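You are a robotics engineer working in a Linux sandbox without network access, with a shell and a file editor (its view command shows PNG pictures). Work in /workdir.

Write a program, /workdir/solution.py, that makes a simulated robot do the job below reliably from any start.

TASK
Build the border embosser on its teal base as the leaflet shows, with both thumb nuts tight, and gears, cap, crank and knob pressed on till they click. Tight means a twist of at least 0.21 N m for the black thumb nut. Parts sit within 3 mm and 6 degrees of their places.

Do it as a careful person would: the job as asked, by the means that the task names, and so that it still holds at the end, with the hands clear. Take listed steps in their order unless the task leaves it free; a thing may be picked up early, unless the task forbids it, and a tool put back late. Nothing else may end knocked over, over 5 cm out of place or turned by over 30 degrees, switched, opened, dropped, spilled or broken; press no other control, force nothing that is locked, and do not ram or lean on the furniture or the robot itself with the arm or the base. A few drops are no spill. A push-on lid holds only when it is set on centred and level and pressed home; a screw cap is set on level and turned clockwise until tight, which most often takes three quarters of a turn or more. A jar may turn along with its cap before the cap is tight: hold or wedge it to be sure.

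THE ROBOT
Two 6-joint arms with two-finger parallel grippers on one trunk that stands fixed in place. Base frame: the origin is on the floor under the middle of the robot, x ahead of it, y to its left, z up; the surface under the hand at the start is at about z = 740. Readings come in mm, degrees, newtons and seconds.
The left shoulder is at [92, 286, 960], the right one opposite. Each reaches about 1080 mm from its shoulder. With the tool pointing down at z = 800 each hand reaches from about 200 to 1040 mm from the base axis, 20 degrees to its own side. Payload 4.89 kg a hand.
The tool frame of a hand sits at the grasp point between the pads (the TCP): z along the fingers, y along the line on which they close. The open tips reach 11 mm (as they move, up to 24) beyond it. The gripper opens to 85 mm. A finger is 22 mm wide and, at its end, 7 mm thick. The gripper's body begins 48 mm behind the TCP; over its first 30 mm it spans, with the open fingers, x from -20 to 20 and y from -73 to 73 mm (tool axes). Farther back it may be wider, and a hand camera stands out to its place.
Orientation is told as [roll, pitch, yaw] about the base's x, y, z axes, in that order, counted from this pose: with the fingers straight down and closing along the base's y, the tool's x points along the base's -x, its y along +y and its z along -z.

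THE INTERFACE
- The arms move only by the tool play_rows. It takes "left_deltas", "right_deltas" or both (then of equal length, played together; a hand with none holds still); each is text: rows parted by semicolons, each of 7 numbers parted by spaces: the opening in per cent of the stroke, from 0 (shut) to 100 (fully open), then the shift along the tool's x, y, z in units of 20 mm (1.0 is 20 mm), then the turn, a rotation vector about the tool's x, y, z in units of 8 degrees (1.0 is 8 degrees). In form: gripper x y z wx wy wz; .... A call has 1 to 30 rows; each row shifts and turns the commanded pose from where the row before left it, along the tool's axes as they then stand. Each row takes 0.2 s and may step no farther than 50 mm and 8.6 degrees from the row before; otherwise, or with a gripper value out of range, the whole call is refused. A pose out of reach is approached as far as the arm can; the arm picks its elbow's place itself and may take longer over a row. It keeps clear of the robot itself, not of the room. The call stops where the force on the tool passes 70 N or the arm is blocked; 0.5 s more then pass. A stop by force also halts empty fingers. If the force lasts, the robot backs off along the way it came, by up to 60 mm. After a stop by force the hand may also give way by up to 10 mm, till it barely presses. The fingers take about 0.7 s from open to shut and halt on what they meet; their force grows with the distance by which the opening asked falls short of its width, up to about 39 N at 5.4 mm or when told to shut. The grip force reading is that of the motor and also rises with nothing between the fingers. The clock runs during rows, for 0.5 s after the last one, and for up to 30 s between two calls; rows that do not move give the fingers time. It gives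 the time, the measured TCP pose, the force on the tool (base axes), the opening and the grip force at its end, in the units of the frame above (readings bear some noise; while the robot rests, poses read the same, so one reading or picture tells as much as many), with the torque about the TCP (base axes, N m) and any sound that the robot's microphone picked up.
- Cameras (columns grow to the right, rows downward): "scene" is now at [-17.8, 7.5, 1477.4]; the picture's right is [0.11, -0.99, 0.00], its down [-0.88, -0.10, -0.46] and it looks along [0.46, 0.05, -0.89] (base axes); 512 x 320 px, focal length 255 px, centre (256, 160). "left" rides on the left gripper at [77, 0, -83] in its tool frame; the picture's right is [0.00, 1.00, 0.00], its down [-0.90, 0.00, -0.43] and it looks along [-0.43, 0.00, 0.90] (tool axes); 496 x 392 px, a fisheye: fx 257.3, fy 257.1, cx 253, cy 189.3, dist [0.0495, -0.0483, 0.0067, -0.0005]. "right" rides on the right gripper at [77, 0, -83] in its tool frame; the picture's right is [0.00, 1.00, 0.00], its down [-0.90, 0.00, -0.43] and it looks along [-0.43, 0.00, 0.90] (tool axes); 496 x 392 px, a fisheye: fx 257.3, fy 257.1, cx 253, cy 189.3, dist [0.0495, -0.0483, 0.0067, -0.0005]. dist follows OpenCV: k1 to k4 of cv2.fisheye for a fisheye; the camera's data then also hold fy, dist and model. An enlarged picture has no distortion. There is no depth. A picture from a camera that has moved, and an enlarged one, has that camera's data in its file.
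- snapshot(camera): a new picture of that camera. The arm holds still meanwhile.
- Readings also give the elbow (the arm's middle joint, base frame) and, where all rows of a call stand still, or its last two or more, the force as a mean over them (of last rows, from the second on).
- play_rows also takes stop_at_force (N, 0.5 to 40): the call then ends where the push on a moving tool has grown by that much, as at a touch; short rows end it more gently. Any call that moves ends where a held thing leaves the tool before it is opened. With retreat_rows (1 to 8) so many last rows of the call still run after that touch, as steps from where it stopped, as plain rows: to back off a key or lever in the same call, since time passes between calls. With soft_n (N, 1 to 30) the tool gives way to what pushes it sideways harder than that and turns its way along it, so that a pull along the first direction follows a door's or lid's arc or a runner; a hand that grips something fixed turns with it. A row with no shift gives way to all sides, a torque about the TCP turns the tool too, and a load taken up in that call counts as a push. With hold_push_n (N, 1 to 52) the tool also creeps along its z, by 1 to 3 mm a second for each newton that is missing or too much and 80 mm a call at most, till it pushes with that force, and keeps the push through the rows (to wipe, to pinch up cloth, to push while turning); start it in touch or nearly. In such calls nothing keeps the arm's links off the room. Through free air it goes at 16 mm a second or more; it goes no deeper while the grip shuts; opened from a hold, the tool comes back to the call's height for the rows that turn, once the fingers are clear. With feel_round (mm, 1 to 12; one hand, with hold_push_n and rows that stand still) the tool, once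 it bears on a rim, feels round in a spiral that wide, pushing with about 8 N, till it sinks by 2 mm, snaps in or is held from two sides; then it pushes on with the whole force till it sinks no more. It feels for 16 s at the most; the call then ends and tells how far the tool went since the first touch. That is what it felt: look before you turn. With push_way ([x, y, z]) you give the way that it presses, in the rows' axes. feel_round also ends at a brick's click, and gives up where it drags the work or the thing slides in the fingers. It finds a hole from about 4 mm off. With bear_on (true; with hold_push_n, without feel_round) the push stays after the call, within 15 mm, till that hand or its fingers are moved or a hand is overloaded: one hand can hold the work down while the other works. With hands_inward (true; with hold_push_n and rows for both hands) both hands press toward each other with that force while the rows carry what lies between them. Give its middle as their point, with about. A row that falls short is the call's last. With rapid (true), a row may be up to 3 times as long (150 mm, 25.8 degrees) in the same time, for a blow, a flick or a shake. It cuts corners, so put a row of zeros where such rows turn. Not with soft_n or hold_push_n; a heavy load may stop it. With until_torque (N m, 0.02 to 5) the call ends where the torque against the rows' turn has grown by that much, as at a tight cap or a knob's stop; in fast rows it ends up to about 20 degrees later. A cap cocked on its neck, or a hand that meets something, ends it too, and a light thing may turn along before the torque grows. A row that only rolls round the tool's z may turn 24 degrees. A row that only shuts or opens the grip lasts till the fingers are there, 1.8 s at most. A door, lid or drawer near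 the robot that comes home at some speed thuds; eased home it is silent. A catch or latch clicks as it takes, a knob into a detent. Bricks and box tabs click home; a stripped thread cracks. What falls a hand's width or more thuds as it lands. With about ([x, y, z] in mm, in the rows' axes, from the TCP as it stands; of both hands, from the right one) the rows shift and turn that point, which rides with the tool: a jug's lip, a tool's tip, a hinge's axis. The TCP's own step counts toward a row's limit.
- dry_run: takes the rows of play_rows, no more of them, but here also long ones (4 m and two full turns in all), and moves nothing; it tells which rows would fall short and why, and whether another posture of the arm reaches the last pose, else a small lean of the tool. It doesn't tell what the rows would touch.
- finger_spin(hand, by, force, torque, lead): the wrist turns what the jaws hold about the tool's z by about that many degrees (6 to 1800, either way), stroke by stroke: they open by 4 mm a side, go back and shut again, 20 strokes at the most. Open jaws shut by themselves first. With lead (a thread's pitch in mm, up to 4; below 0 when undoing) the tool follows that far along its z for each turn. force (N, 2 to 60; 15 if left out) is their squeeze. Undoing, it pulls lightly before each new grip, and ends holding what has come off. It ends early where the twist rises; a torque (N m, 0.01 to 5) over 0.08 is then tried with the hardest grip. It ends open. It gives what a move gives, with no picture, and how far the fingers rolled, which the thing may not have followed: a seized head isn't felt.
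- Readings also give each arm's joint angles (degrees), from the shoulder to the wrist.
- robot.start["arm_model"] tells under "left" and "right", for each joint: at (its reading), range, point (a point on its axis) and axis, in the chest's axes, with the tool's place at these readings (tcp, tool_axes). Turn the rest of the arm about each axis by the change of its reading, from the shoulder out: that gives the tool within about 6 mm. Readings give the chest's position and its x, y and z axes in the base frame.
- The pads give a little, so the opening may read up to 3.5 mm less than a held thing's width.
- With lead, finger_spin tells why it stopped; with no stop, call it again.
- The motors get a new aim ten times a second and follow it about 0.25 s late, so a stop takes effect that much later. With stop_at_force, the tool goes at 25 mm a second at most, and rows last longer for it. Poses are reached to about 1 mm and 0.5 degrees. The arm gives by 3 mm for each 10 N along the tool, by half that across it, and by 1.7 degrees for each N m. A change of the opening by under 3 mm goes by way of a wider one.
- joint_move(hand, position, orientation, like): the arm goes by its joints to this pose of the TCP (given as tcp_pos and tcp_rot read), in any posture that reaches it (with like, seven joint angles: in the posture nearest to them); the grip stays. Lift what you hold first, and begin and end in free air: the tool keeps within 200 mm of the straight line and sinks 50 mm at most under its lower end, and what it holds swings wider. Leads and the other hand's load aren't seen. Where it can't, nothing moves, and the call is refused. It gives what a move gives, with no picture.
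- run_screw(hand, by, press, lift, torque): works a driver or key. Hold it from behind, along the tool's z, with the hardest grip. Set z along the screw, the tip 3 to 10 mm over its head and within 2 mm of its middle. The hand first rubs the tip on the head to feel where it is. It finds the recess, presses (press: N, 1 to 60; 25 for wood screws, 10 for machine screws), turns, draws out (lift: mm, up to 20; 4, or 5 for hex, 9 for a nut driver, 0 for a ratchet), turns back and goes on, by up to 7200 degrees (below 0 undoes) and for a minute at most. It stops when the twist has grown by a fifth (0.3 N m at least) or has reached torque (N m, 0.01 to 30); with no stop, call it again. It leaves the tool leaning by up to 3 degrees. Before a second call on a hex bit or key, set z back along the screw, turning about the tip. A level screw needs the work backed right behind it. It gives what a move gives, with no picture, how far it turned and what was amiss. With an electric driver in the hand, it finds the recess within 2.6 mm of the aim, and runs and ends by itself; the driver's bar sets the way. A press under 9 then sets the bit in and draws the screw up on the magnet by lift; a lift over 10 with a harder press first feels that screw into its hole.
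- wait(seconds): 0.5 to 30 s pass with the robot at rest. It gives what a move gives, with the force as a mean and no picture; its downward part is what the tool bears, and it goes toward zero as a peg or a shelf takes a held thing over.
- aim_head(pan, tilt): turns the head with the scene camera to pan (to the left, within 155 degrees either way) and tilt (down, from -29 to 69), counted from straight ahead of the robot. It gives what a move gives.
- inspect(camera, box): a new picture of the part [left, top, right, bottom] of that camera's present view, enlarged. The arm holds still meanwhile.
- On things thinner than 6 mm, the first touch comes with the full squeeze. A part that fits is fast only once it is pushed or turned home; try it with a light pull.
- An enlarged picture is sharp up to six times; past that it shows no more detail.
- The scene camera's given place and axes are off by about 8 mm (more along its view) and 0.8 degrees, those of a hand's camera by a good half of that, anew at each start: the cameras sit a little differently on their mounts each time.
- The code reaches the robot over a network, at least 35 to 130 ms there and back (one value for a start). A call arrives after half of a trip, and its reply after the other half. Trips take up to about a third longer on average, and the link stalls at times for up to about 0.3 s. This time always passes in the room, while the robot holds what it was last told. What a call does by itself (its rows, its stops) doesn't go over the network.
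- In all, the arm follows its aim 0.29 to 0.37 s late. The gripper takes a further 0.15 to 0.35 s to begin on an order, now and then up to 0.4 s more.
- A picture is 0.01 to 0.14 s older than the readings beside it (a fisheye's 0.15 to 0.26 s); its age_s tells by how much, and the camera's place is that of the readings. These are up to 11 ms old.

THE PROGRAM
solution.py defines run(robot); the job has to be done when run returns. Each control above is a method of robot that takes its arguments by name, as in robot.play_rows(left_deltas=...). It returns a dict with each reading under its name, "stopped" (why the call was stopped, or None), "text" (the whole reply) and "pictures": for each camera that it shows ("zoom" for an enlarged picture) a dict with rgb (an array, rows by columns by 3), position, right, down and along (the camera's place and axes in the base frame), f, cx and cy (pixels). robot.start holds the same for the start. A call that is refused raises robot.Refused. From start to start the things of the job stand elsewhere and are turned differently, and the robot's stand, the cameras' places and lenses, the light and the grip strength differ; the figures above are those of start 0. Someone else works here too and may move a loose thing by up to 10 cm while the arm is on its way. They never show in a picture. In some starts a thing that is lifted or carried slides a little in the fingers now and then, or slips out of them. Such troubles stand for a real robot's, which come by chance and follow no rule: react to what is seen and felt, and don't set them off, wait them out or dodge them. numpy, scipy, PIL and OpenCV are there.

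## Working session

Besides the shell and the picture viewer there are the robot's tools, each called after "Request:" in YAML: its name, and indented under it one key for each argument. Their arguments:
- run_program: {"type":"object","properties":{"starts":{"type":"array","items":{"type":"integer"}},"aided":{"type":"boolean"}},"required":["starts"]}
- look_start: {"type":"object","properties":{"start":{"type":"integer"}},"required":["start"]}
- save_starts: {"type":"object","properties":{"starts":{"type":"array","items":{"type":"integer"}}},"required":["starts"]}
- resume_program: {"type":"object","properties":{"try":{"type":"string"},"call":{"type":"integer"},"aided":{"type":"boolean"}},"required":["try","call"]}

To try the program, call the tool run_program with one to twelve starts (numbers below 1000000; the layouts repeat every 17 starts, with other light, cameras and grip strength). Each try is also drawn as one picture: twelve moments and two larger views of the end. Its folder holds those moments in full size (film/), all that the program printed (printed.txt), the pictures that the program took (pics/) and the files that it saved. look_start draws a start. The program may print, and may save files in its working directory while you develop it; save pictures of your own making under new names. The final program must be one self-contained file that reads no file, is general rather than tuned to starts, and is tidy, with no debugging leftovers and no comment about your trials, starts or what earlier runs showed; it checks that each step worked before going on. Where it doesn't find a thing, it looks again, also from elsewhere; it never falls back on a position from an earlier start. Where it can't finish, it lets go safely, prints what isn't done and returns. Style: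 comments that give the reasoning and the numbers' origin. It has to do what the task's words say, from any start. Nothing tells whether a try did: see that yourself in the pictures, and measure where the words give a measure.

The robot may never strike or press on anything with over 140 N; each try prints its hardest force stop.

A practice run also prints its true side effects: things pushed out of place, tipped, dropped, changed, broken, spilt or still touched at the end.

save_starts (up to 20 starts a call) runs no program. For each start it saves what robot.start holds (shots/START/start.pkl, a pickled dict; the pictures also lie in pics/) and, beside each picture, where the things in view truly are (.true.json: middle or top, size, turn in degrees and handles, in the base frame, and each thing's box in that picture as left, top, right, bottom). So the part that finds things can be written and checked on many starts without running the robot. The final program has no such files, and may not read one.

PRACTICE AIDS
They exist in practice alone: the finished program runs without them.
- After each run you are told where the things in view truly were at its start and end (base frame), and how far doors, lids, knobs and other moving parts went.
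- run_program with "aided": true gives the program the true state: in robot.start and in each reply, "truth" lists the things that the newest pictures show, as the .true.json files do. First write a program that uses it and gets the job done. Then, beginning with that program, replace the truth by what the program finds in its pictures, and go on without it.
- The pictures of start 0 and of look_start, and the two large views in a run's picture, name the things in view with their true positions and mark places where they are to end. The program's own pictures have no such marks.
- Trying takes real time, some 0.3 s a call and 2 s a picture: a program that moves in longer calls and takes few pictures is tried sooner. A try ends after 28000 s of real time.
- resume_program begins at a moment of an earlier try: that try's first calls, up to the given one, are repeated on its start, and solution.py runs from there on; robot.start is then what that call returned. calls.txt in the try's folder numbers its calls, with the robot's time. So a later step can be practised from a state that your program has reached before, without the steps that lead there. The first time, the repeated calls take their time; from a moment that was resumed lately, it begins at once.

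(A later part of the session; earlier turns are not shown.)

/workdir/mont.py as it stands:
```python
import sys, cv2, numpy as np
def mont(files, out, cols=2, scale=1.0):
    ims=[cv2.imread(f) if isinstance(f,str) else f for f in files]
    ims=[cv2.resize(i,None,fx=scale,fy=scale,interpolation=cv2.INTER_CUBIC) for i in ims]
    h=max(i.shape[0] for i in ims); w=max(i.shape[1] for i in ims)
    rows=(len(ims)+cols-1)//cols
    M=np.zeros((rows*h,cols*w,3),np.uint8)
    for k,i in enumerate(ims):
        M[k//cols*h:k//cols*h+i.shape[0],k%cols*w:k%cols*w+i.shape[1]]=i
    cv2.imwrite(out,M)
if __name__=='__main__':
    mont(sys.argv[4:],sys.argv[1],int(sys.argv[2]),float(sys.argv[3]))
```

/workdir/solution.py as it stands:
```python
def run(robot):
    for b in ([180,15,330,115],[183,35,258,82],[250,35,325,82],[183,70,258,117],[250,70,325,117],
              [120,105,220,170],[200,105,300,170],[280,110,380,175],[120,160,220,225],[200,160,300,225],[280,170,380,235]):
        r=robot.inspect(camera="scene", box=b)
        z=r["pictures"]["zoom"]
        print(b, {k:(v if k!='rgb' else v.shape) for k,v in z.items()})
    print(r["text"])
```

View /workdir/tmp/a.png

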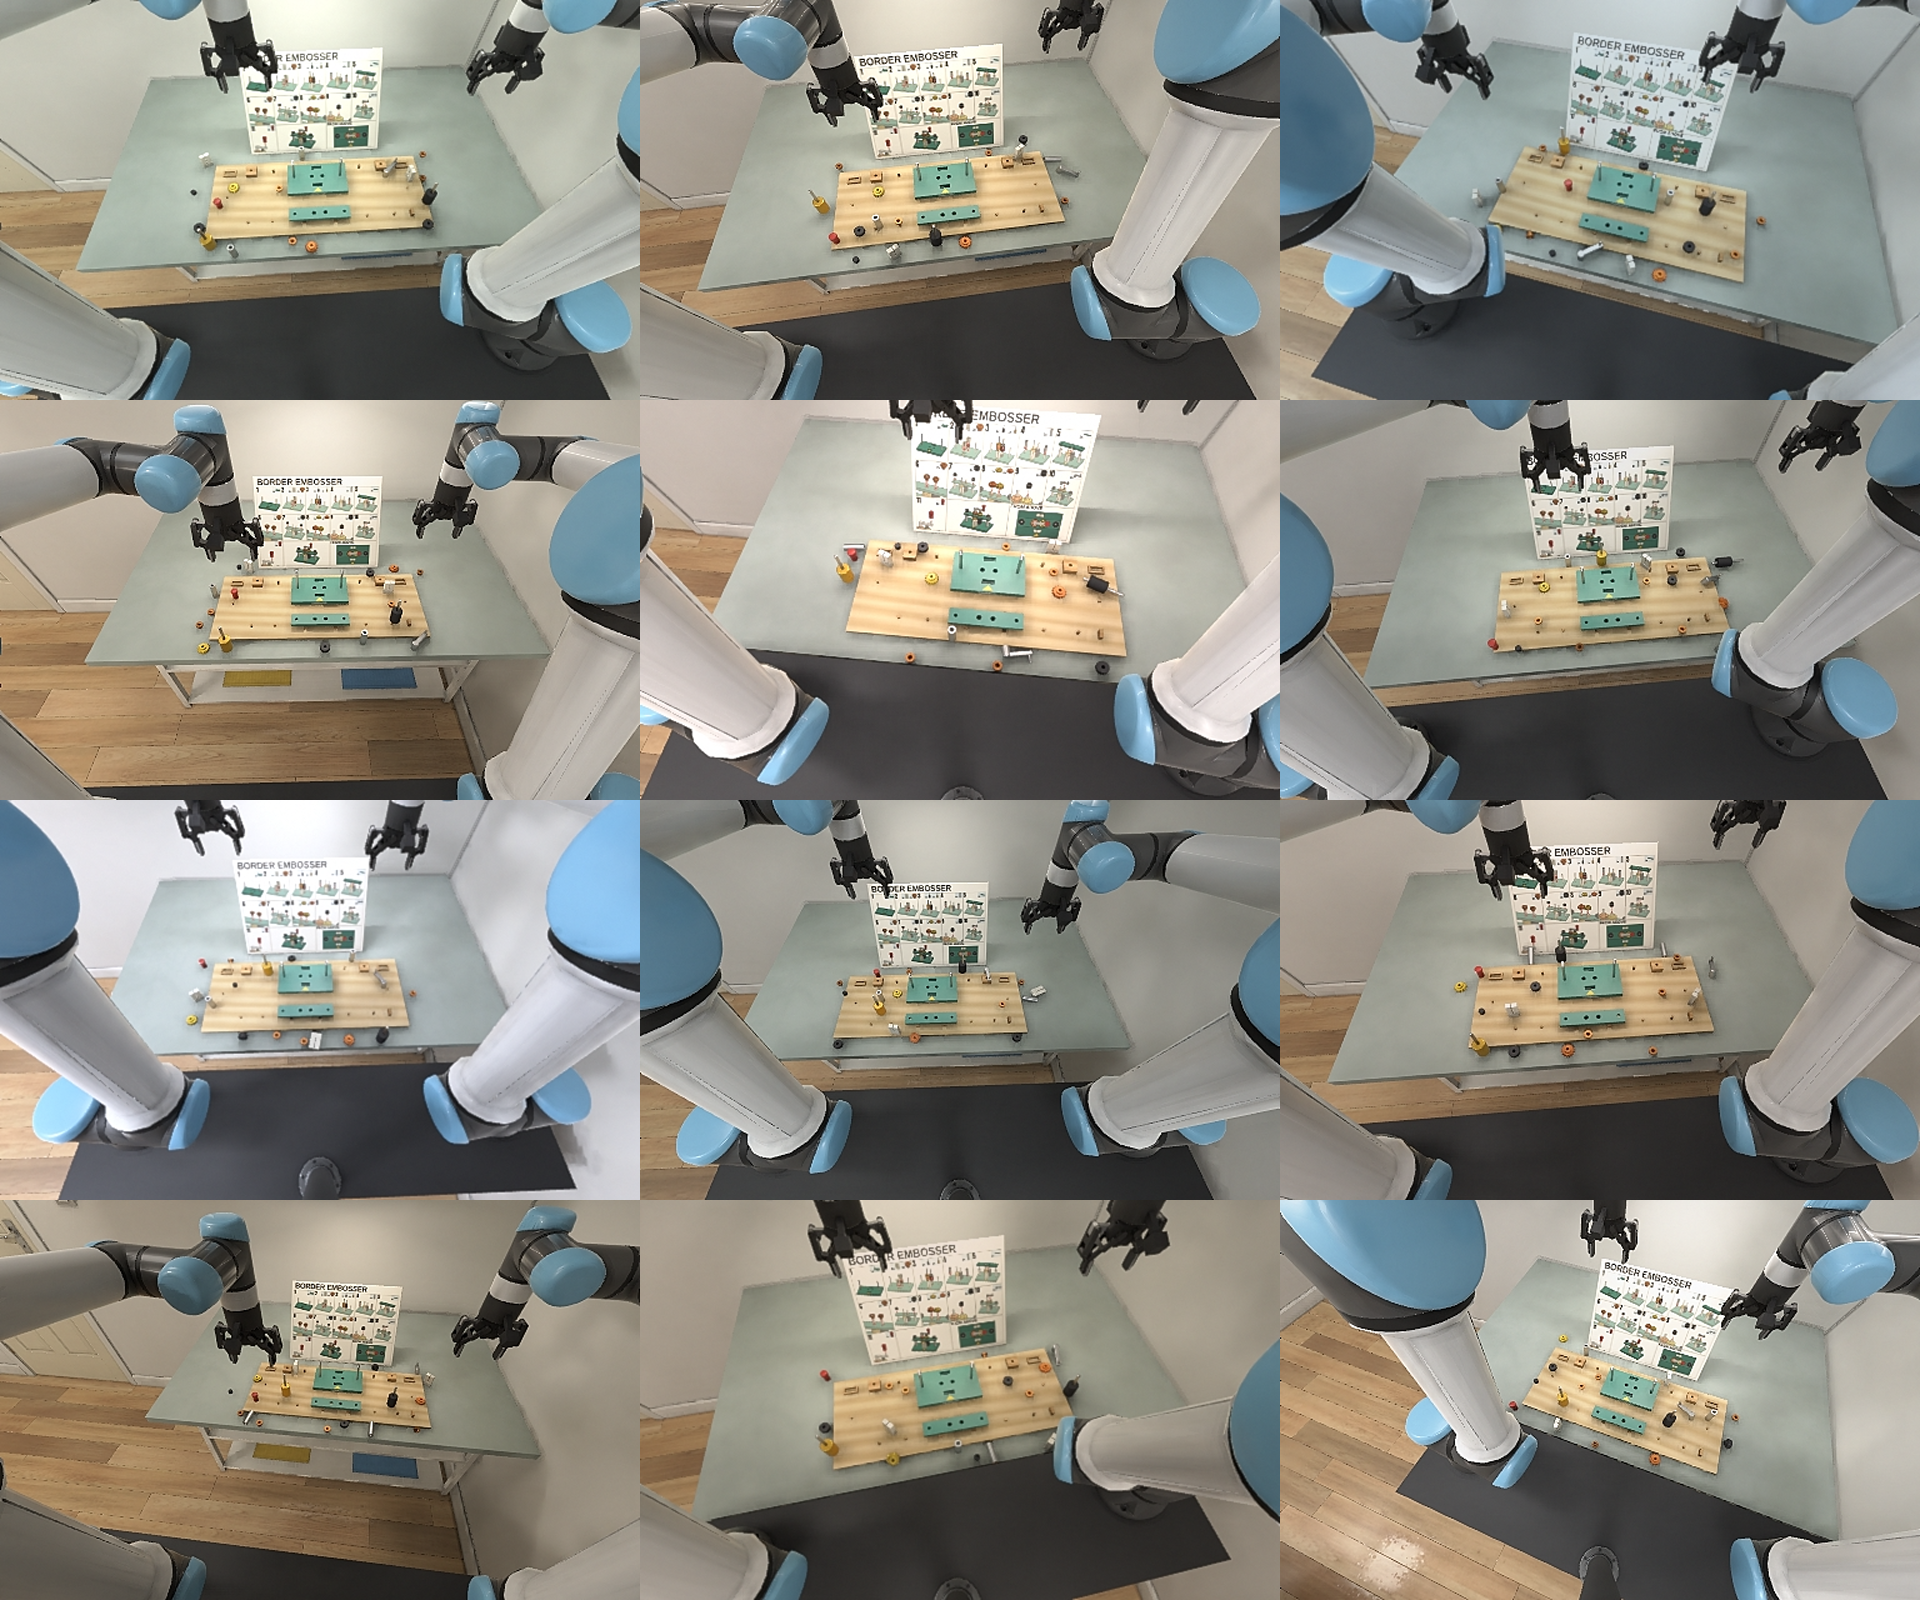

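```bash
cd /workdir; mkdir -p dev; cat > dev/base0.py <<'EOF'
import numpy as np, pickle, time, os
from scipy.spatial.transform import Rotation as Rot
R0=np.diag([-1.,1.,-1.])
def rpy(r,p,y): return Rot.from_euler('xyz',[r,p,y],degrees=True).as_matrix()@R0
def Rz(a): return Rot.from_euler('z',a,degrees=True).as_matrix()
def Ry(a): return Rot.from_euler('y',a,degrees=True).as_matrix()
def Rx(a): return Rot.from_euler('x',a,degrees=True).as_matrix()
CAM_P=np.array([77.,0,-83]); a_=np.radians(25.56)
CAM_R=np.array([[0,1,0],[-np.cos(a_),0,-np.sin(a_)],[-np.sin(a_),0,np.cos(a_)]]).T
LOG=[]
class Arm:
    def __init__(s,robot,side):
        s.robot=robot; s.side=side; s.read(robot.start); s.cp=s.p.copy(); s.cR=s.R.copy(); s.open=100
    def read(s,r):
        s.r=r; s.p=np.array(r[s.side+'_tcp_pos'],float); s.R=rpy(*r[s.side+'_tcp_rot'])
        s.f=np.array(r[s.side+'_contact_force']); s.w=r[s.side+'_width']
    def rows(s,p,R,opening=None,step=48,n=None):
        if opening is not None: s.open=opening
        rv=Rot.from_matrix(s.cR.T@R).as_rotvec()
        n=n or max(1,int(np.ceil(max(np.linalg.norm(p-s.cp)/step,np.degrees(np.linalg.norm(rv))/8.4))))
        out=[]; d=(p-s.cp)/n; Rk=s.cR.copy(); dR=Rot.from_rotvec(rv/n).as_matrix()
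        for k in range(n):
            out.append([s.open,*(Rk.T@d/20),*(np.degrees(rv/n)/8)]); Rk=Rk@dR
        s.cp=np.array(p,float); s.cR=R.copy()
        return out
    def play(s,rows,**kw):
        for i in range(0,len(rows),30):
            t=time.time()
            r=s.robot.play_rows(**{s.side+'_deltas':'; '.join(' '.join('%.5f'%v for v in row) for row in rows[i:i+30])},**kw)
            s.read(r); s.dt=time.time()-t
        return r
    def go(s,p,R,opening=None,step=48,hold=0,**kw):
        rows=s.rows(np.array(p,float),R,opening,step)+[[s.open,0,0,0,0,0,0]]*hold
        r=s.play(rows,**kw)
        print(s.side,'go',len(rows),'err',np.round(s.p-s.cp,1),np.round(np.degrees(Rot.from_matrix(s.R@s.cR.T).as_rotvec()),2),'F',s.f,'w',s.w,'t',r['clock'],'real %.1f'%s.dt,r['stopped'],list(r['pictures']) if r.get('pictures') else None)
        return r
    def view(s,target,R,dist):
        """tool pose that puts target on the optical axis"""
        return np.array(target,float)-R@(CAM_P+CAM_R[:,2]*dist)
    def zoom(s,k,c=(253,189.3),tag=''):
        w,h=496/k/2,392/k/2
        t=time.time()
        r=s.robot.inspect(camera=s.side,box=[c[0]-w,c[1]-h,c[0]+w,c[1]+h]); 
        LOG.append(dict(tag=tag,side=s.side,p=s.p.copy(),R=s.R.copy(),cp=s.cp.copy(),cR=s.cR.copy(),pic=r['pictures']['zoom'],truth=r.get('truth'),text=r['text'],w=s.w))
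        return r
def dump(name='log.pkl'):
    pickle.dump(LOG,open(name,'wb'))
EOF
cat dev/base0.py > solution.py; cat >> solution.py <<'EOF'
def run(robot):
    print(os.getcwd(), os.listdir('.'), os.cpu_count())
    L=Arm(robot,'left'); Rr=Arm(robot,'right')
    B=np.array([424,80,765.])
    r=L.go([500,418,1000],rpy(0,0,0)); print(r['text'])
    for yaw,pitch in ((0,0),(0,25),(-60,0),(-120,0),(60,0),(0,-25),(0,0)):
        R=Rz(yaw)@Ry(pitch)@R0
        L.go(L.view(B,R,260),R,hold=2)
        t=time.time()
        r=L.zoom(2.0,tag='base'); print('zoom time',time.time()-t)
    print(r['text'], r.keys())
    r=robot.snapshot(camera='left'); print(r['text'])
    R=rpy(0,0,0)
    for name,c in (('knob',[320,243,770]),('gear',[258,232,759]),('cap',[208,182,746]),('bush',[211,59,747])):
        L.go(L.view(c,R,200),R,hold=2); r=L.zoom(5,tag=name); print([t['name'] for t in r['truth']])
    dump()
EOF
```

```text
(no output)
```

Request:
run_program:
  starts: [0]
  aided: true

```text
start 0: the program ran to its end; ended at 29 s after 24 calls; force stops 0; side effects: none; picture: runs/004_start0/film.png
truly, at the start (base frame, mm): bronze bush middle [507.0, 404.0, 748.0], turned 169.0 degrees; bronze bush middle [251.0, -59.0, 758.0], turned -64.0 degrees; bronze bush middle [211.0, 59.0, 747.0], turned -14.0 degrees; bronze bush middle [197.0, -159.0, 747.0], turned -167.0 degrees; brass pattern roller middle [366.0, 415.0, 795.0], turned -118.0 degrees; black pressure roller middle [531.0, 166.0, 755.0], turned 4.0 degrees; white strip guide middle [436.0, 450.0, 764.0], turned -95.0 degrees; spacer tube middle [516.0, 295.0, 766.0], turned -156.0 degrees; white strip guide middle [397.0, -75.0, 775.0], turned 91.0 degrees; spacer tube middle [251.0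, 47.0, 777.0], turned -71.0 degrees; teal bridge plate middle [297.0, 80.0, 764.0], turned -90.0 degrees; black thumb nut middle [514.0, -99.0, 754.0], turned 76.0 degrees; orange gear middle [428.0, -225.0, 759.0], turned -94.0 degrees; yellow gear middle [258.0, 232.0, 759.0], turned 15.0 degrees; black spindle cap middle [208.0, 182.0, 746.0], turned 63.0 degrees; silver crank middle [369.0, -259.0, 759.0], turned 125.0 degrees
truly, at the end (base frame, mm): bronze bush middle [507.0, 404.0, 748.0], turned 169.0 degrees; bronze bush middle [251.0, -59.0, 758.0], turned -64.0 degrees; bronze bush middle [211.0, 59.0, 747.0], turned -14.0 degrees; bronze bush middle [197.0, -159.0, 747.0], turned -167.0 degrees; brass pattern roller middle [366.0, 415.0, 795.0], turned -118.0 degrees; black pressure roller middle [531.0, 166.0, 755.0], turned 4.0 degrees; white strip guide middle [436.0, 450.0, 764.0], turned -95.0 degrees; spacer tube middle [516.0, 295.0, 766.0], turned -156.0 degrees; white strip guide middle [397.0, -75.0, 775.0], turned 91.0 degrees; spacer tube middle [251.0, 47.0, 777.0], turned -71.0 degrees; teal bridge plate middle [297.0, 80.0, 764.0], turned -90.0 degrees; black thumb nut middle [206.0, 345.0, 749.0], turned -80.0 degrees; black thumb nut middle [514.0, -99.0, 754.0], turned 76.0 degrees; orange gear middle [428.0, -225.0, 759.0], turned -94.0 degrees; yellow gear middle [258.0, 232.0, 759.0], turned 15.0 degrees; black spindle cap middle [208.0, 182.0, 746.0], turned 63.0 degrees

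left go 5 err [ 0.1  2.8 -0.2] [-0.09 -0.1  -0.06] F [-1.  -0.1 -0.2] w 85.0 t 5.8 real 0.9 None None
zoom time 0.8392233848571777
left go 10 err [ 0.2 -0.3  0.6] [ 0.17  0.1  -0.1 ] F [ 0.6 -0.6  0.2] w 85.0 t 8.6 real 1.1 None None
zoom time 0.8387594223022461
left go 10 err [0.4 0.7 0.6] [ 0.04 -0.14 -0.1 ] F [-0.2 -0.5  0.1] w 85.0 t 11.3 real 1.1 None None
zoom time 0.8685595989227295
left go 24 err [ 0.1  0.5 -0.3] [ 0.22 -0.01  0.  ] F [0.3 0.  0.5] w 85.0 t 16.9 real 3.8 None None
zoom time 1.3424248695373535
left go 10 err [-0.5 -0.2  0.2] [ 0.09 -0.2  -0.16] F [-0.2 -0.1  0.7] w 85.0 t 19.7 real 1.1 None None
zoom time 0.921755313873291
left go 5 err [-0.1 -0.3 -0.1] [-0.1 -0.1 -0.3] F [ 0.1  0.  -0.8] w 85.0 t 21.5 real 1.4 None None
zoom time 1.1147029399871826
1.77 times; it has an f, cx and cy of its own dict_keys(['stopped', 'text', '1.77 times; it has an f, cx and cy of its own', 'truth', 'pictures'])
taken
left go 6 err [ 1.  -0.3 -3.2] [-0.2 -0.2 -0.3] F [ 0.  -0.6  0. ] w 85.0 t 23.6 real 1.6 None None
['bronze bush', 'bronze bush', 'bronze bush', 'bronze bush', 'brass pattern roller', 'black pressure roller', 'white strip guide', 'spacer tube', 'white strip guide', 'spacer tube', 'teal bridge plate', 'black thumb nut', 'black thumb nut', 'orange gear', 'yellow gear', 'black spindle cap']
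left go 4 err [1.3 0.5 0.5] [-0.1 -0.1 -0.3] F [ 0.2 -0.9  1.9] w 85.0 t 25.2 real 1.4 None None
['bronze bush', 'bronze bush', 'bronze bush', 'bronze bush', 'brass pattern roller', 'black pressure roller', 'white strip guide', 'spacer tube', 'white strip guide', 'spacer tube', 'teal bridge plate', 'black thumb nut', 'black thumb nut', 'orange gear', 'yellow gear', 'black spindle cap']
left go 4 err [0.6 0.2 1.6] [-0.1 -0.1 -0.3] F [ 0.1 -0.3 -0.1] w 85.0 t 26.8 real 1.0 None None
['bronze bush', 'bronze bush', 'bronze bush', 'bronze bush', 'brass pattern roller', 'black pressure roller', 'white strip guide', 'spacer tube', 'white strip guide', 'spacer tube', 'teal bridge plate', 'black thumb nut', 'black thumb nut', 'orange gear', 'yellow gear', 'black spindle cap']
left go 5 err [-1.4  0.1  0.2] [-0.1 -0.1 -0.3] F [-0.1 -0.4  0.4] w 85.0 t 28.6 real 1.2 None None
['bronze bush', 'bronze bush', 'bronze bush', 'bronze bush', 'brass pattern roller', 'black pressure roller', 'white strip guide', 'spacer tube', 'white strip guide', 'spacer tube', 'teal bridge plate', 'black thumb nut', 'black thumb nut', 'orange gear', 'yellow gear', 'black spindle cap']
```

```bash
cd /workdir; head -40 runs/004_start0/printed.txt; ls runs/004_start0 runs/004_start0/pics | head -60; cd runs/004_start0/pics; python3 /workdir/mont.py /workdir/tmp/a.png 4 1.0 *zoom.png *_left.png
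```

```text
/workdir/runs/004_start0 ['.link', 'solution.py', 'printed.txt', 'pics'] 2
left go 3 err [-0.3  0.8  0.1] [ 0.  -0.3  0. ] F [-0.1 -0.6  0. ] w 85.0 t 1.3 real 0.8 None None
clock: 1.3
left_tcp_pos: [499.7, 418.8, 1000.1]
left_tcp_rot: [0.0, -0.3, 0.0]
left_contact_force: [-0.1, -0.6, 0.0]
left_torque: [-0.01, 0.0, -0.02]
left_width: 85.0
left_gripper_force: 0.0
left_joint angles: [-17.7, -6.5, 0.0, 117.5, 111.3, 89.9, -17.6]
left_elbow: [17.8, 400.4, 1381.4]
right_tcp_pos: [661.2, -143.8, 1010.0]
right_tcp_rot: [0.0, 0.0, 0.0]
right_contact_force: [0.3, -0.7, 0.7]
right_torque: [-0.01, -0.01, 0.01]
right_width: 85.1
right_gripper_force: 0.1
right_joint angles: [13.0, 23.3, 0.0, 81.1, 104.5, 90.0, 13.0]
right_elbow: [222.2, -373.1, 1351.7]
left joints allow a turn about the tool's z of: [150.0, -190.0]
chest position: [-0.0, 0.1, 960.0]
chest axes: [[1.0, 0.0001, 0.0], [-0.0001, 1.0, -0.0001], [0.0, 0.0001, 1.0]]
head pan, tilt: [6.3, 62.5]
left go 10 err [-0.5  1.1 -1.1] [0. 0. 0.] F [-0.3 -0.5  0.1] w 85.0 t 4.0 real 1.4 None None
zoom time 1.1980879306793213
left go 5 err [ 0.1  2.8 -0.2] [-0.09 -0.1  -0.06] F [-1.  -0.1 -0.2] w 85.0 t 5.8 real 0.9 None None
zoom time 0.8392233848571777
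left go 10 err [ 0.2 -0.3  0.6] [ 0.17  0.1  -0.1 ] F [ 0.6 -0.6  0.2] w 85.0 t 8.6 real 1.1 None None
zoom time 0.8387594223022461
left go 10 err [0.4 0.7 0.6] [ 0.04 -0.14 -0.1 ] F [-0.2 -0.5  0.1] w 85.0 t 11.3 real 1.1 None None
zoom time 0.8685595989227295
left go 24 err [ 0.1  0.5 -0.3] [ 0.22 -0.01  0.  ] F [0.3 0.  0.5] w 85.0 t 16.9 real 3.8 None None
zoom time 1.3424248695373535
left go 10 err [-0.5 -0.2  0.2] [ 0.09 -0.2  -0.16] F [-0.2 -0.1  0.7] w 85.0 t 19.7 real 1.1 None None
zoom time 0.921755313873291
left go 5 err [-0.1 -0.3 -0.1] [-0.1 -0.1 -0.3] F [ 0.1  0.  -0.8] w 85.0 t 21.5 real 1.4 None None
zoom time 1.1147029399871826
1.77 times; it has an f, cx and cy of its own dict_keys(['stopped', 'text', '1.77 times; it has an f, cx and cy of its own', 'truth', 'pictures'])
taken
left go 6 err [ 1.  -0.3 -3.2] [-0.2 -0.2 -0.3] F [ 0.  -0.6  0. ] w 85.0 t 23.6 real 1.6 None None
runs/004_start0:
calls.txt
film
film.png
log.pkl
pics
printed.txt
solution.py

runs/004_start0/pics:
000_left.json
000_left.png
000_right.json
000_right.png
000_scene.json
000_scene.png
003_zoom.json
003_zoom.png
006_zoom.json
006_zoom.png
008_zoom.json
008_zoom.png
011_zoom.json
011_zoom.png
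014_zoom.json
014_zoom.png
016_zoom.json
016_zoom.png
018_zoom.json
018_zoom.png
019_left.json
019_left.png
022_zoom.json
022_zoom.png
024_zoom.json
024_zoom.png
026_zoom.json
026_zoom.png
028_zoom.json
028_zoom.png
```

View /workdir/tmp/a.png

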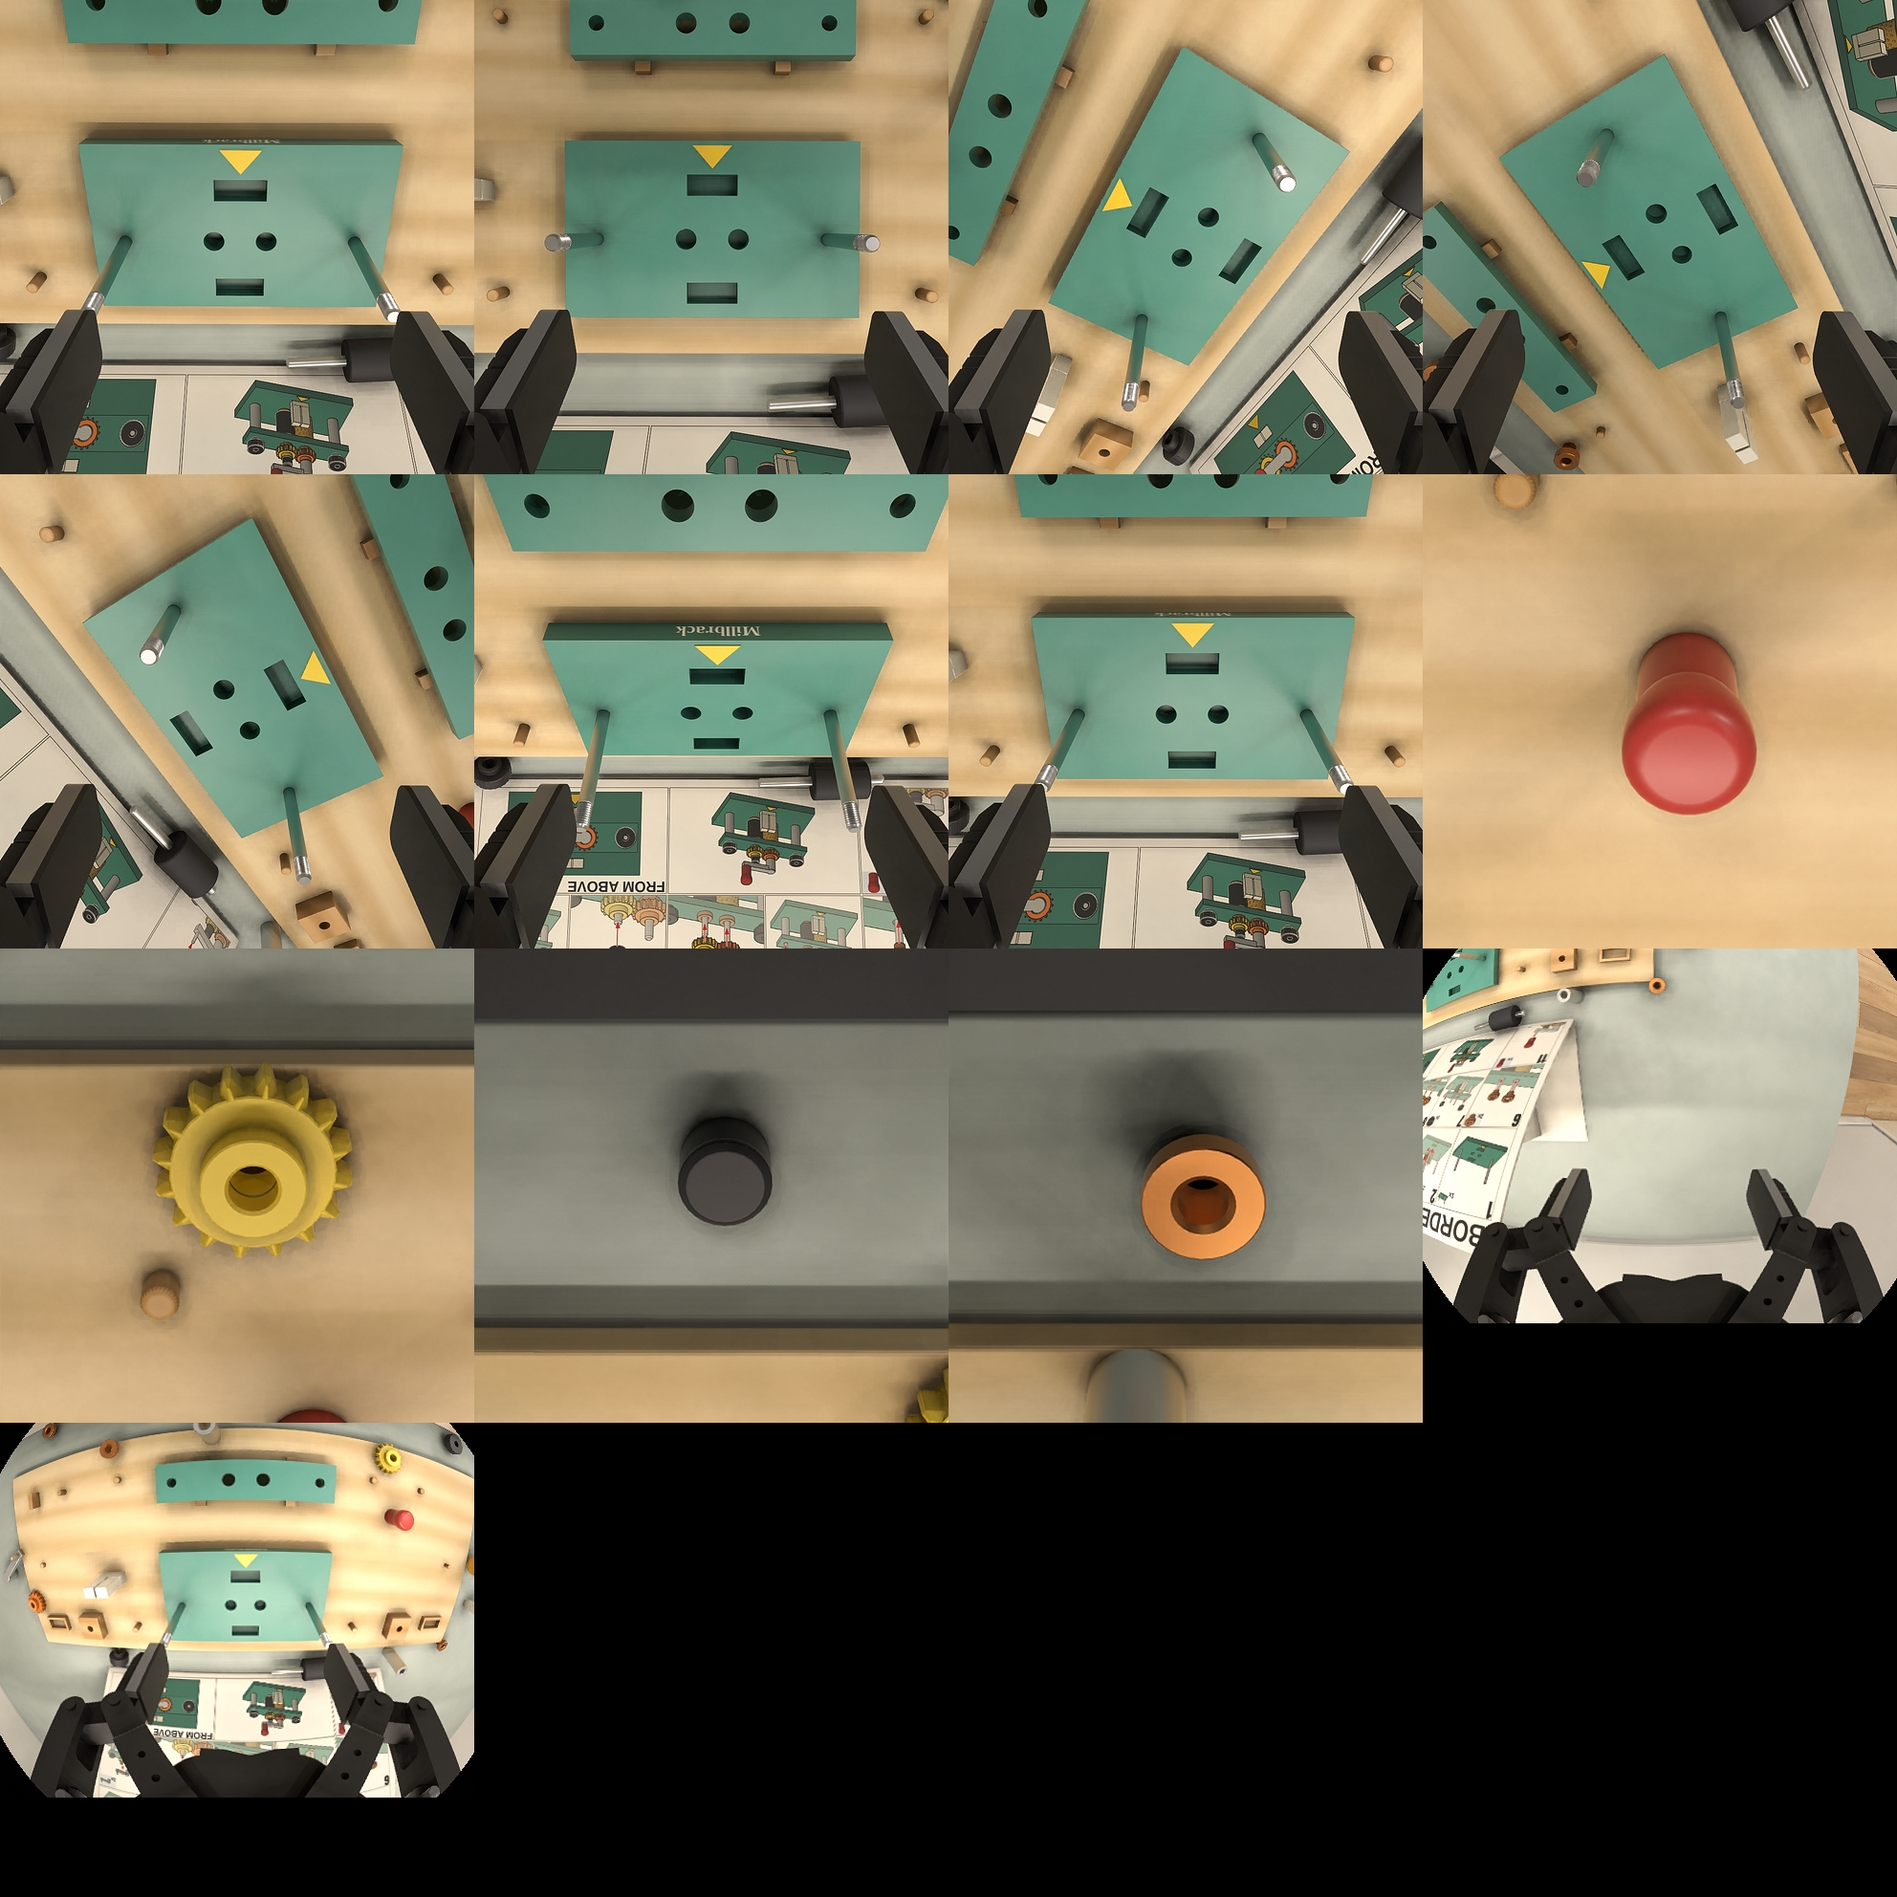

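View /workdir/runs/004_start0/film.png

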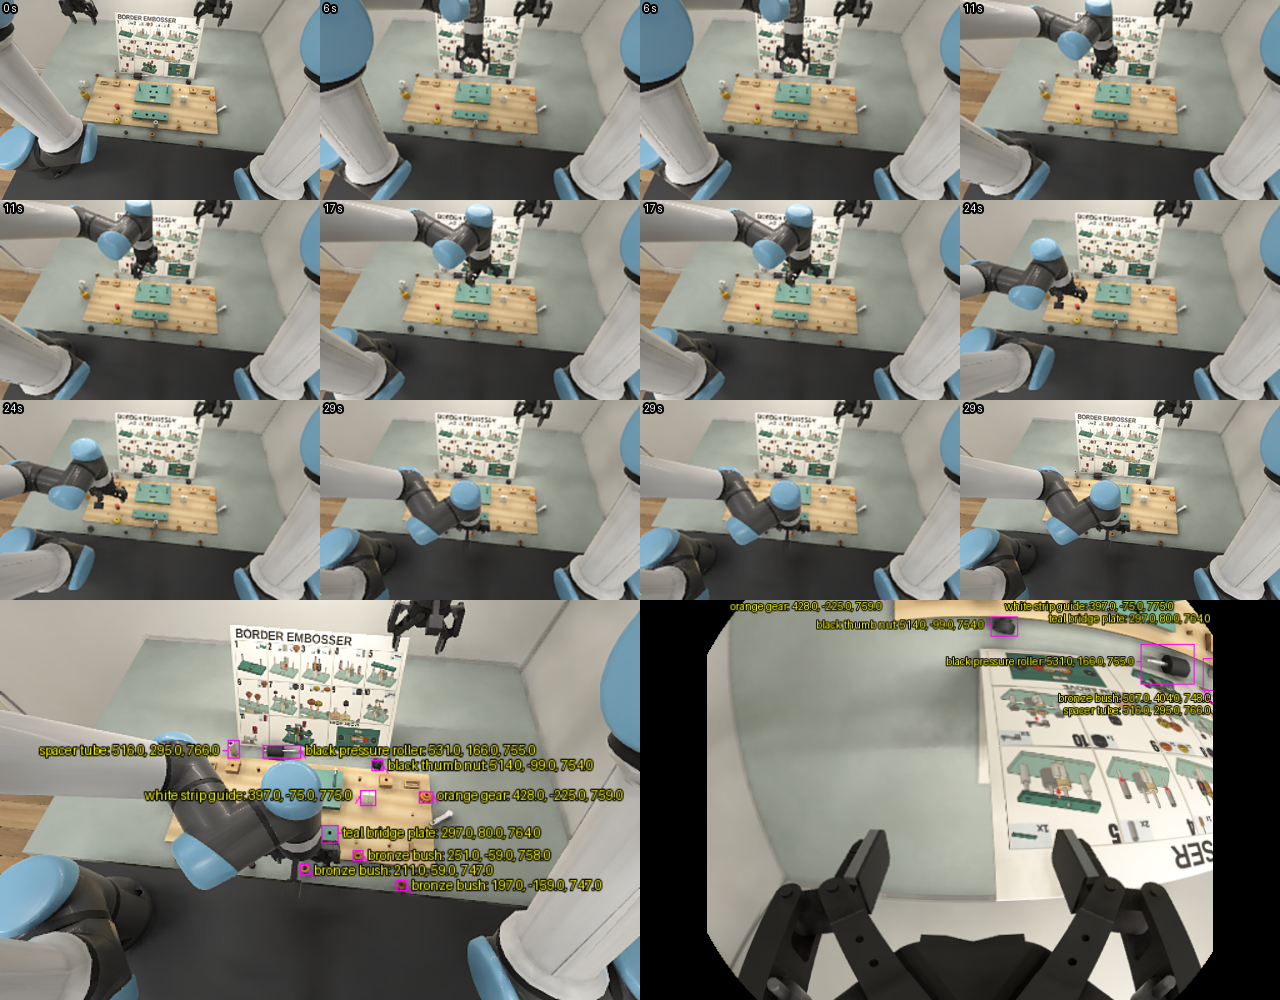

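```bash
cd /workdir; python3 -c "
import pickle,numpy as np
np.set_printoptions(suppress=True,precision=2,linewidth=200)
from scipy.spatial.transform import Rotation as Rot
import sys; sys.path.insert(0,'dev'); from base0 import *
for e in pickle.load(open('runs/004_start0/log.pkl','rb')):
    p=e['pic']; C=np.array([p['right'],p['down'],p['along']]).T
    print(e['tag'], e['R'].T@(p['position']-e['p']), np.degrees(Rot.from_matrix(CAM_R.T@e['R'].T@C).as_rotvec()), p['f'],p['cx'],p['cy'],p['rgb'].shape,p['age_s'])
"
cat dev/base0.py > solution.py; cat >> solution.py <<'EOF'
def run(robot):
    np.set_printoptions(suppress=True,precision=2,linewidth=200)
    L=Arm(robot,'left'); Rr=Arm(robot,'right')
    R=rpy(0,0,0)
    def w(t=0.5):
        r=robot.wait(seconds=t); L.read(r)
        pic=robot.snapshot(camera='left')['pictures']['left']
        print('  wait',L.p-L.cp,r['left_tcp_rot'],L.f,'cam',pic['position']-(L.cp+L.cR@CAM_P))
    w(); w()
    for p in ([400,100,950],[400,300,950],[300,100,900]):
        L.go(p,R); w(); w(); w(2)
        L.go(p,R); w()
        L.go(np.array(p)+[0.3,0,0],R); w()
        L.go(np.array(p)+[0.6,0,0],R); w()
        L.go(np.array(p)+[0.6,0,-5],R); w()
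    for k in range(4):
        L.go([300,300,900],R); L.go([300,100,900],R)
    w(); w()
    for o in (80,60,40,20,10,0,10,20,22,24,40): L.go(L.cp,R,o); print(L.r['left_gripper_force'])
EOF
```

```text
base [ 76.8  -0.7 -83.4] [-0.02 -0.   -0.01] 454.9 247.8 247.8 (496, 496, 3) 0.197
base [ 77.08  -1.01 -83.4 ] [0.01 0.04 0.06] 454.9 247.8 247.8 (496, 496, 3) 0.221
base [ 76.24  -0.28 -83.43] [0.08 0.05 0.06] 454.9 247.8 247.8 (496, 496, 3) 0.193
base [ 76.23   0.2  -83.47] [0.08 0.02 0.03] 454.9 247.8 247.8 (496, 496, 3) 0.218
base [ 77.5   -0.31 -83.37] [ 0.   -0.05  0.  ] 454.9 247.8 247.8 (496, 496, 3) 0.211
base [ 76.83  -0.92 -83.57] [-0.03  0.04  0.01] 454.9 247.8 247.8 (496, 496, 3) 0.203
base [ 77.15  -0.75 -83.73] [-0.03 -0.04 -0.01] 454.9 247.8 247.8 (496, 496, 3) 0.194
knob [ 76.91  -1.   -83.67] [0.06 0.06 0.01] 1262.7 247.8 247.8 (496, 496, 3) 0.221
gear [ 76.85  -0.65 -83.43] [-0.04 -0.03 -0.04] 1262.7 247.8 247.8 (496, 496, 3) 0.189
cap [ 76.86  -0.35 -83.13] [-0.04 -0.02 -0.04] 1262.7 247.8 247.8 (496, 496, 3) 0.203
bush [ 76.85  -0.45 -83.53] [-0.03 -0.03 -0.03] 1262.7 247.8 247.8 (496, 496, 3) 0.194
```

Request:
run_program:
  starts: [0]

```text
start 0: the program ran to its end; ended at 79 s after 84 calls; force stops 0; side effects: none; picture: runs/005_start0/film.png
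truly, at the start (base frame, mm): bronze bush middle [507.0, 404.0, 748.0], turned 169.0 degrees; bronze bush middle [251.0, -59.0, 758.0], turned -64.0 degrees; bronze bush middle [211.0, 59.0, 747.0], turned -14.0 degrees; bronze bush middle [197.0, -159.0, 747.0], turned -167.0 degrees; brass pattern roller middle [366.0, 415.0, 795.0], turned -118.0 degrees; black pressure roller middle [531.0, 166.0, 755.0], turned 4.0 degrees; white strip guide middle [436.0, 450.0, 764.0], turned -95.0 degrees; spacer tube middle [516.0, 295.0, 766.0], turned -156.0 degrees; white strip guide middle [397.0, -75.0, 775.0], turned 91.0 degrees; spacer tube middle [251.0, 47.0, 777.0], turned -71.0 degrees; teal bridge plate middle [297.0, 80.0, 764.0], turned -90.0 degrees; black thumb nut middle [514.0, -99.0, 754.0], turned 76.0 degrees; orange gear middle [428.0, -225.0, 759.0], turned -94.0 degrees; yellow gear middle [258.0, 232.0, 759.0], turned 15.0 degrees; black spindle cap middle [208.0, 182.0, 746.0], turned 63.0 degrees; silver crank middle [369.0, -259.0, 759.0], turned 125.0 degrees
truly, at the end (base frame, mm): bronze bush middle [507.0, 404.0, 748.0], turned 169.0 degrees; bronze bush middle [251.0, -59.0, 758.0], turned -64.0 degrees; bronze bush middle [211.0, 59.0, 747.0], turned -14.0 degrees; bronze bush middle [197.0, -159.0, 747.0], turned -167.0 degrees; brass pattern roller middle [366.0, 415.0, 795.0], turned -118.0 degrees; black pressure roller middle [531.0, 166.0, 755.0], turned 4.0 degrees; white strip guide middle [436.0, 450.0, 764.0], turned -95.0 degrees; spacer tube middle [516.0, 295.0, 766.0], turned -156.0 degrees; white strip guide middle [397.0, -75.0, 775.0], turned 91.0 degrees; spacer tube middle [251.0, 47.0, 777.0], turned -71.0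 degrees; teal bridge plate middle [297.0, 80.0, 764.0], turned -90.0 degrees; black thumb nut middle [206.0, 345.0, 749.0], turned -80.0 degrees; black thumb nut middle [514.0, -99.0, 754.0], turned 76.0 degrees; orange gear middle [428.0, -225.0, 759.0], turned -94.0 degrees; yellow gear middle [258.0, 232.0, 759.0], turned 15.0 degrees; black spindle cap middle [208.0, 182.0, 746.0], turned 63.0 degrees
.6] [0. 0. 0.] F [-0.8  0.4 -0.6] w 85.0 t 42.6 real 0.5 None None
  wait [-1.6  0.  -0.6] [0.0, 0.0, 0.0] [ 0.   0.1 -0.8] cam [-1.1 -0.9 -0.2]
left go 1 err [-1.   0.1 -0.7] [0. 0. 0.] F [ 0.1  0.  -0.2] w 85.0 t 44.7 real 0.4 None None
  wait [-1.1  0.1 -0.7] [0.0, 0.0, 0.0] [ 0.5 -0.4 -0.5] cam [-0.9 -0.7 -0.1]
left go 1 err [-0.7  0.   0.3] [0. 0. 0.] F [-0.2 -0.1  0.3] w 85.0 t 46.7 real 0.4 None None
  wait [-0.8  0.   0.5] [0.0, 0.0, 0.0] [-0.5 -0.4 -0.2] cam [-0.9 -0.7  0.6]
left go 5 err [ 2.7  0.5 -1.6] [-0.3  0.   0. ] F [0.  0.3 0.2] w 85.0 t 49.6 real 0.7 None None
left go 5 err [ 1.7  2.4 -2.1] [0.3 0.  0. ] F [-0.1 -0.1  0.5] w 85.0 t 51.3 real 0.7 None None
left go 5 err [-1.5  1.4  0.7] [-0.3  0.   0. ] F [0.2 0.2 0.3] w 85.0 t 53.0 real 1.0 None None
left go 5 err [ 0.3  1.6 -0.5] [0.3 0.  0. ] F [ 0.   0.4 -0.4] w 85.0 t 54.7 real 0.7 None None
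left go 5 err [ 0.3 -2.  -0.9] [-0.3 -0.1 -0. ] F [ 0.4  0.  -0.1] w 85.0 t 56.4 real 0.7 None None
left go 5 err [-0.9 -0.9 -0.4] [0.3 0.  0. ] F [-0.1 -0.4 -0.2] w 85.0 t 58.1 real 1.0 None None
left go 5 err [ 3.1  0.4 -0.8] [-0.3 -0.1 -0. ] F [ 0.1 -0.2  0.2] w 85.0 t 59.8 real 0.6 None None
left go 5 err [ 0.2  0.6 -1. ] [0.3 0.  0. ] F [0.2 0.4 0.8] w 85.0 t 61.5 real 0.6 None None
  wait [ 0.5  0.8 -0.9] [0.0, 0.0, 0.0] [ 0.3  0.1 -0.1] cam [ 0.6  0.1 -0.5]
  wait [ 0.5  0.8 -0.9] [0.0, 0.0, 0.0] [ 0.5  0.  -0.6] cam [ 0.6  0.1 -0.5]
left go 1 err [ 0.5  0.8 -0.9] [0. 0. 0.] F [ 0.  -0.6 -0.9] w 68.4 t 65.1 real 0.5 None None
0.0
left go 1 err [ 0.5  0.8 -0.9] [0. 0. 0.] F [ 0.5 -0.3 -0.2] w 51.0 t 66.4 real 0.5 None None
0.0
left go 1 err [ 0.5  0.8 -0.9] [0. 0. 0.] F [ 0.1  0.1 -0.6] w 34.9 t 67.7 real 0.5 None None
0.0
left go 1 err [ 0.5  0.8 -0.9] [0. 0. 0.] F [ 0.2 -0.3  0.4] w 17.3 t 69.0 real 0.7 None None
0.0
left go 1 err [ 0.5  0.8 -0.9] [0. 0. 0.] F [-0.6 -0.2  0.1] w 8.5 t 70.1 real 0.4 None None
0.1
left go 1 err [ 0.5  0.8 -0.9] [0. 0. 0.] F [ 0.5 -0.1 -0.2] w 0.0 t 71.4 real 0.6 None None
31.7
left go 1 err [ 0.5  0.8 -0.9] [0. 0. 0.] F [-1.   0.4 -1.3] w 8.0 t 73.1 real 0.6 None None
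0.2
left go 1 err [ 0.5  0.8 -0.9] [0. 0. 0.] F [-0.3  0.1 -0.4] w 16.8 t 74.6 real 0.8 None None
0.1
left go 1 err [ 0.5  0.8 -0.9] [0. 0. 0.] F [-0.5 -0.4  0.9] w 18.8 t 76.5 real 0.6 None None
0.0
left go 1 err [ 0.5  0.8 -0.9] [0. 0. 0.] F [-0.5  0.3 -0.3] w 26.2 t 78.0 real 0.6 None None
0.2
left go 1 err [ 0.5  0.8 -0.9] [0. 0. 0.] F [ 0.3 -0.4  0.1] w 33.8 t 79.3 real 0.5 None None
0.0
```

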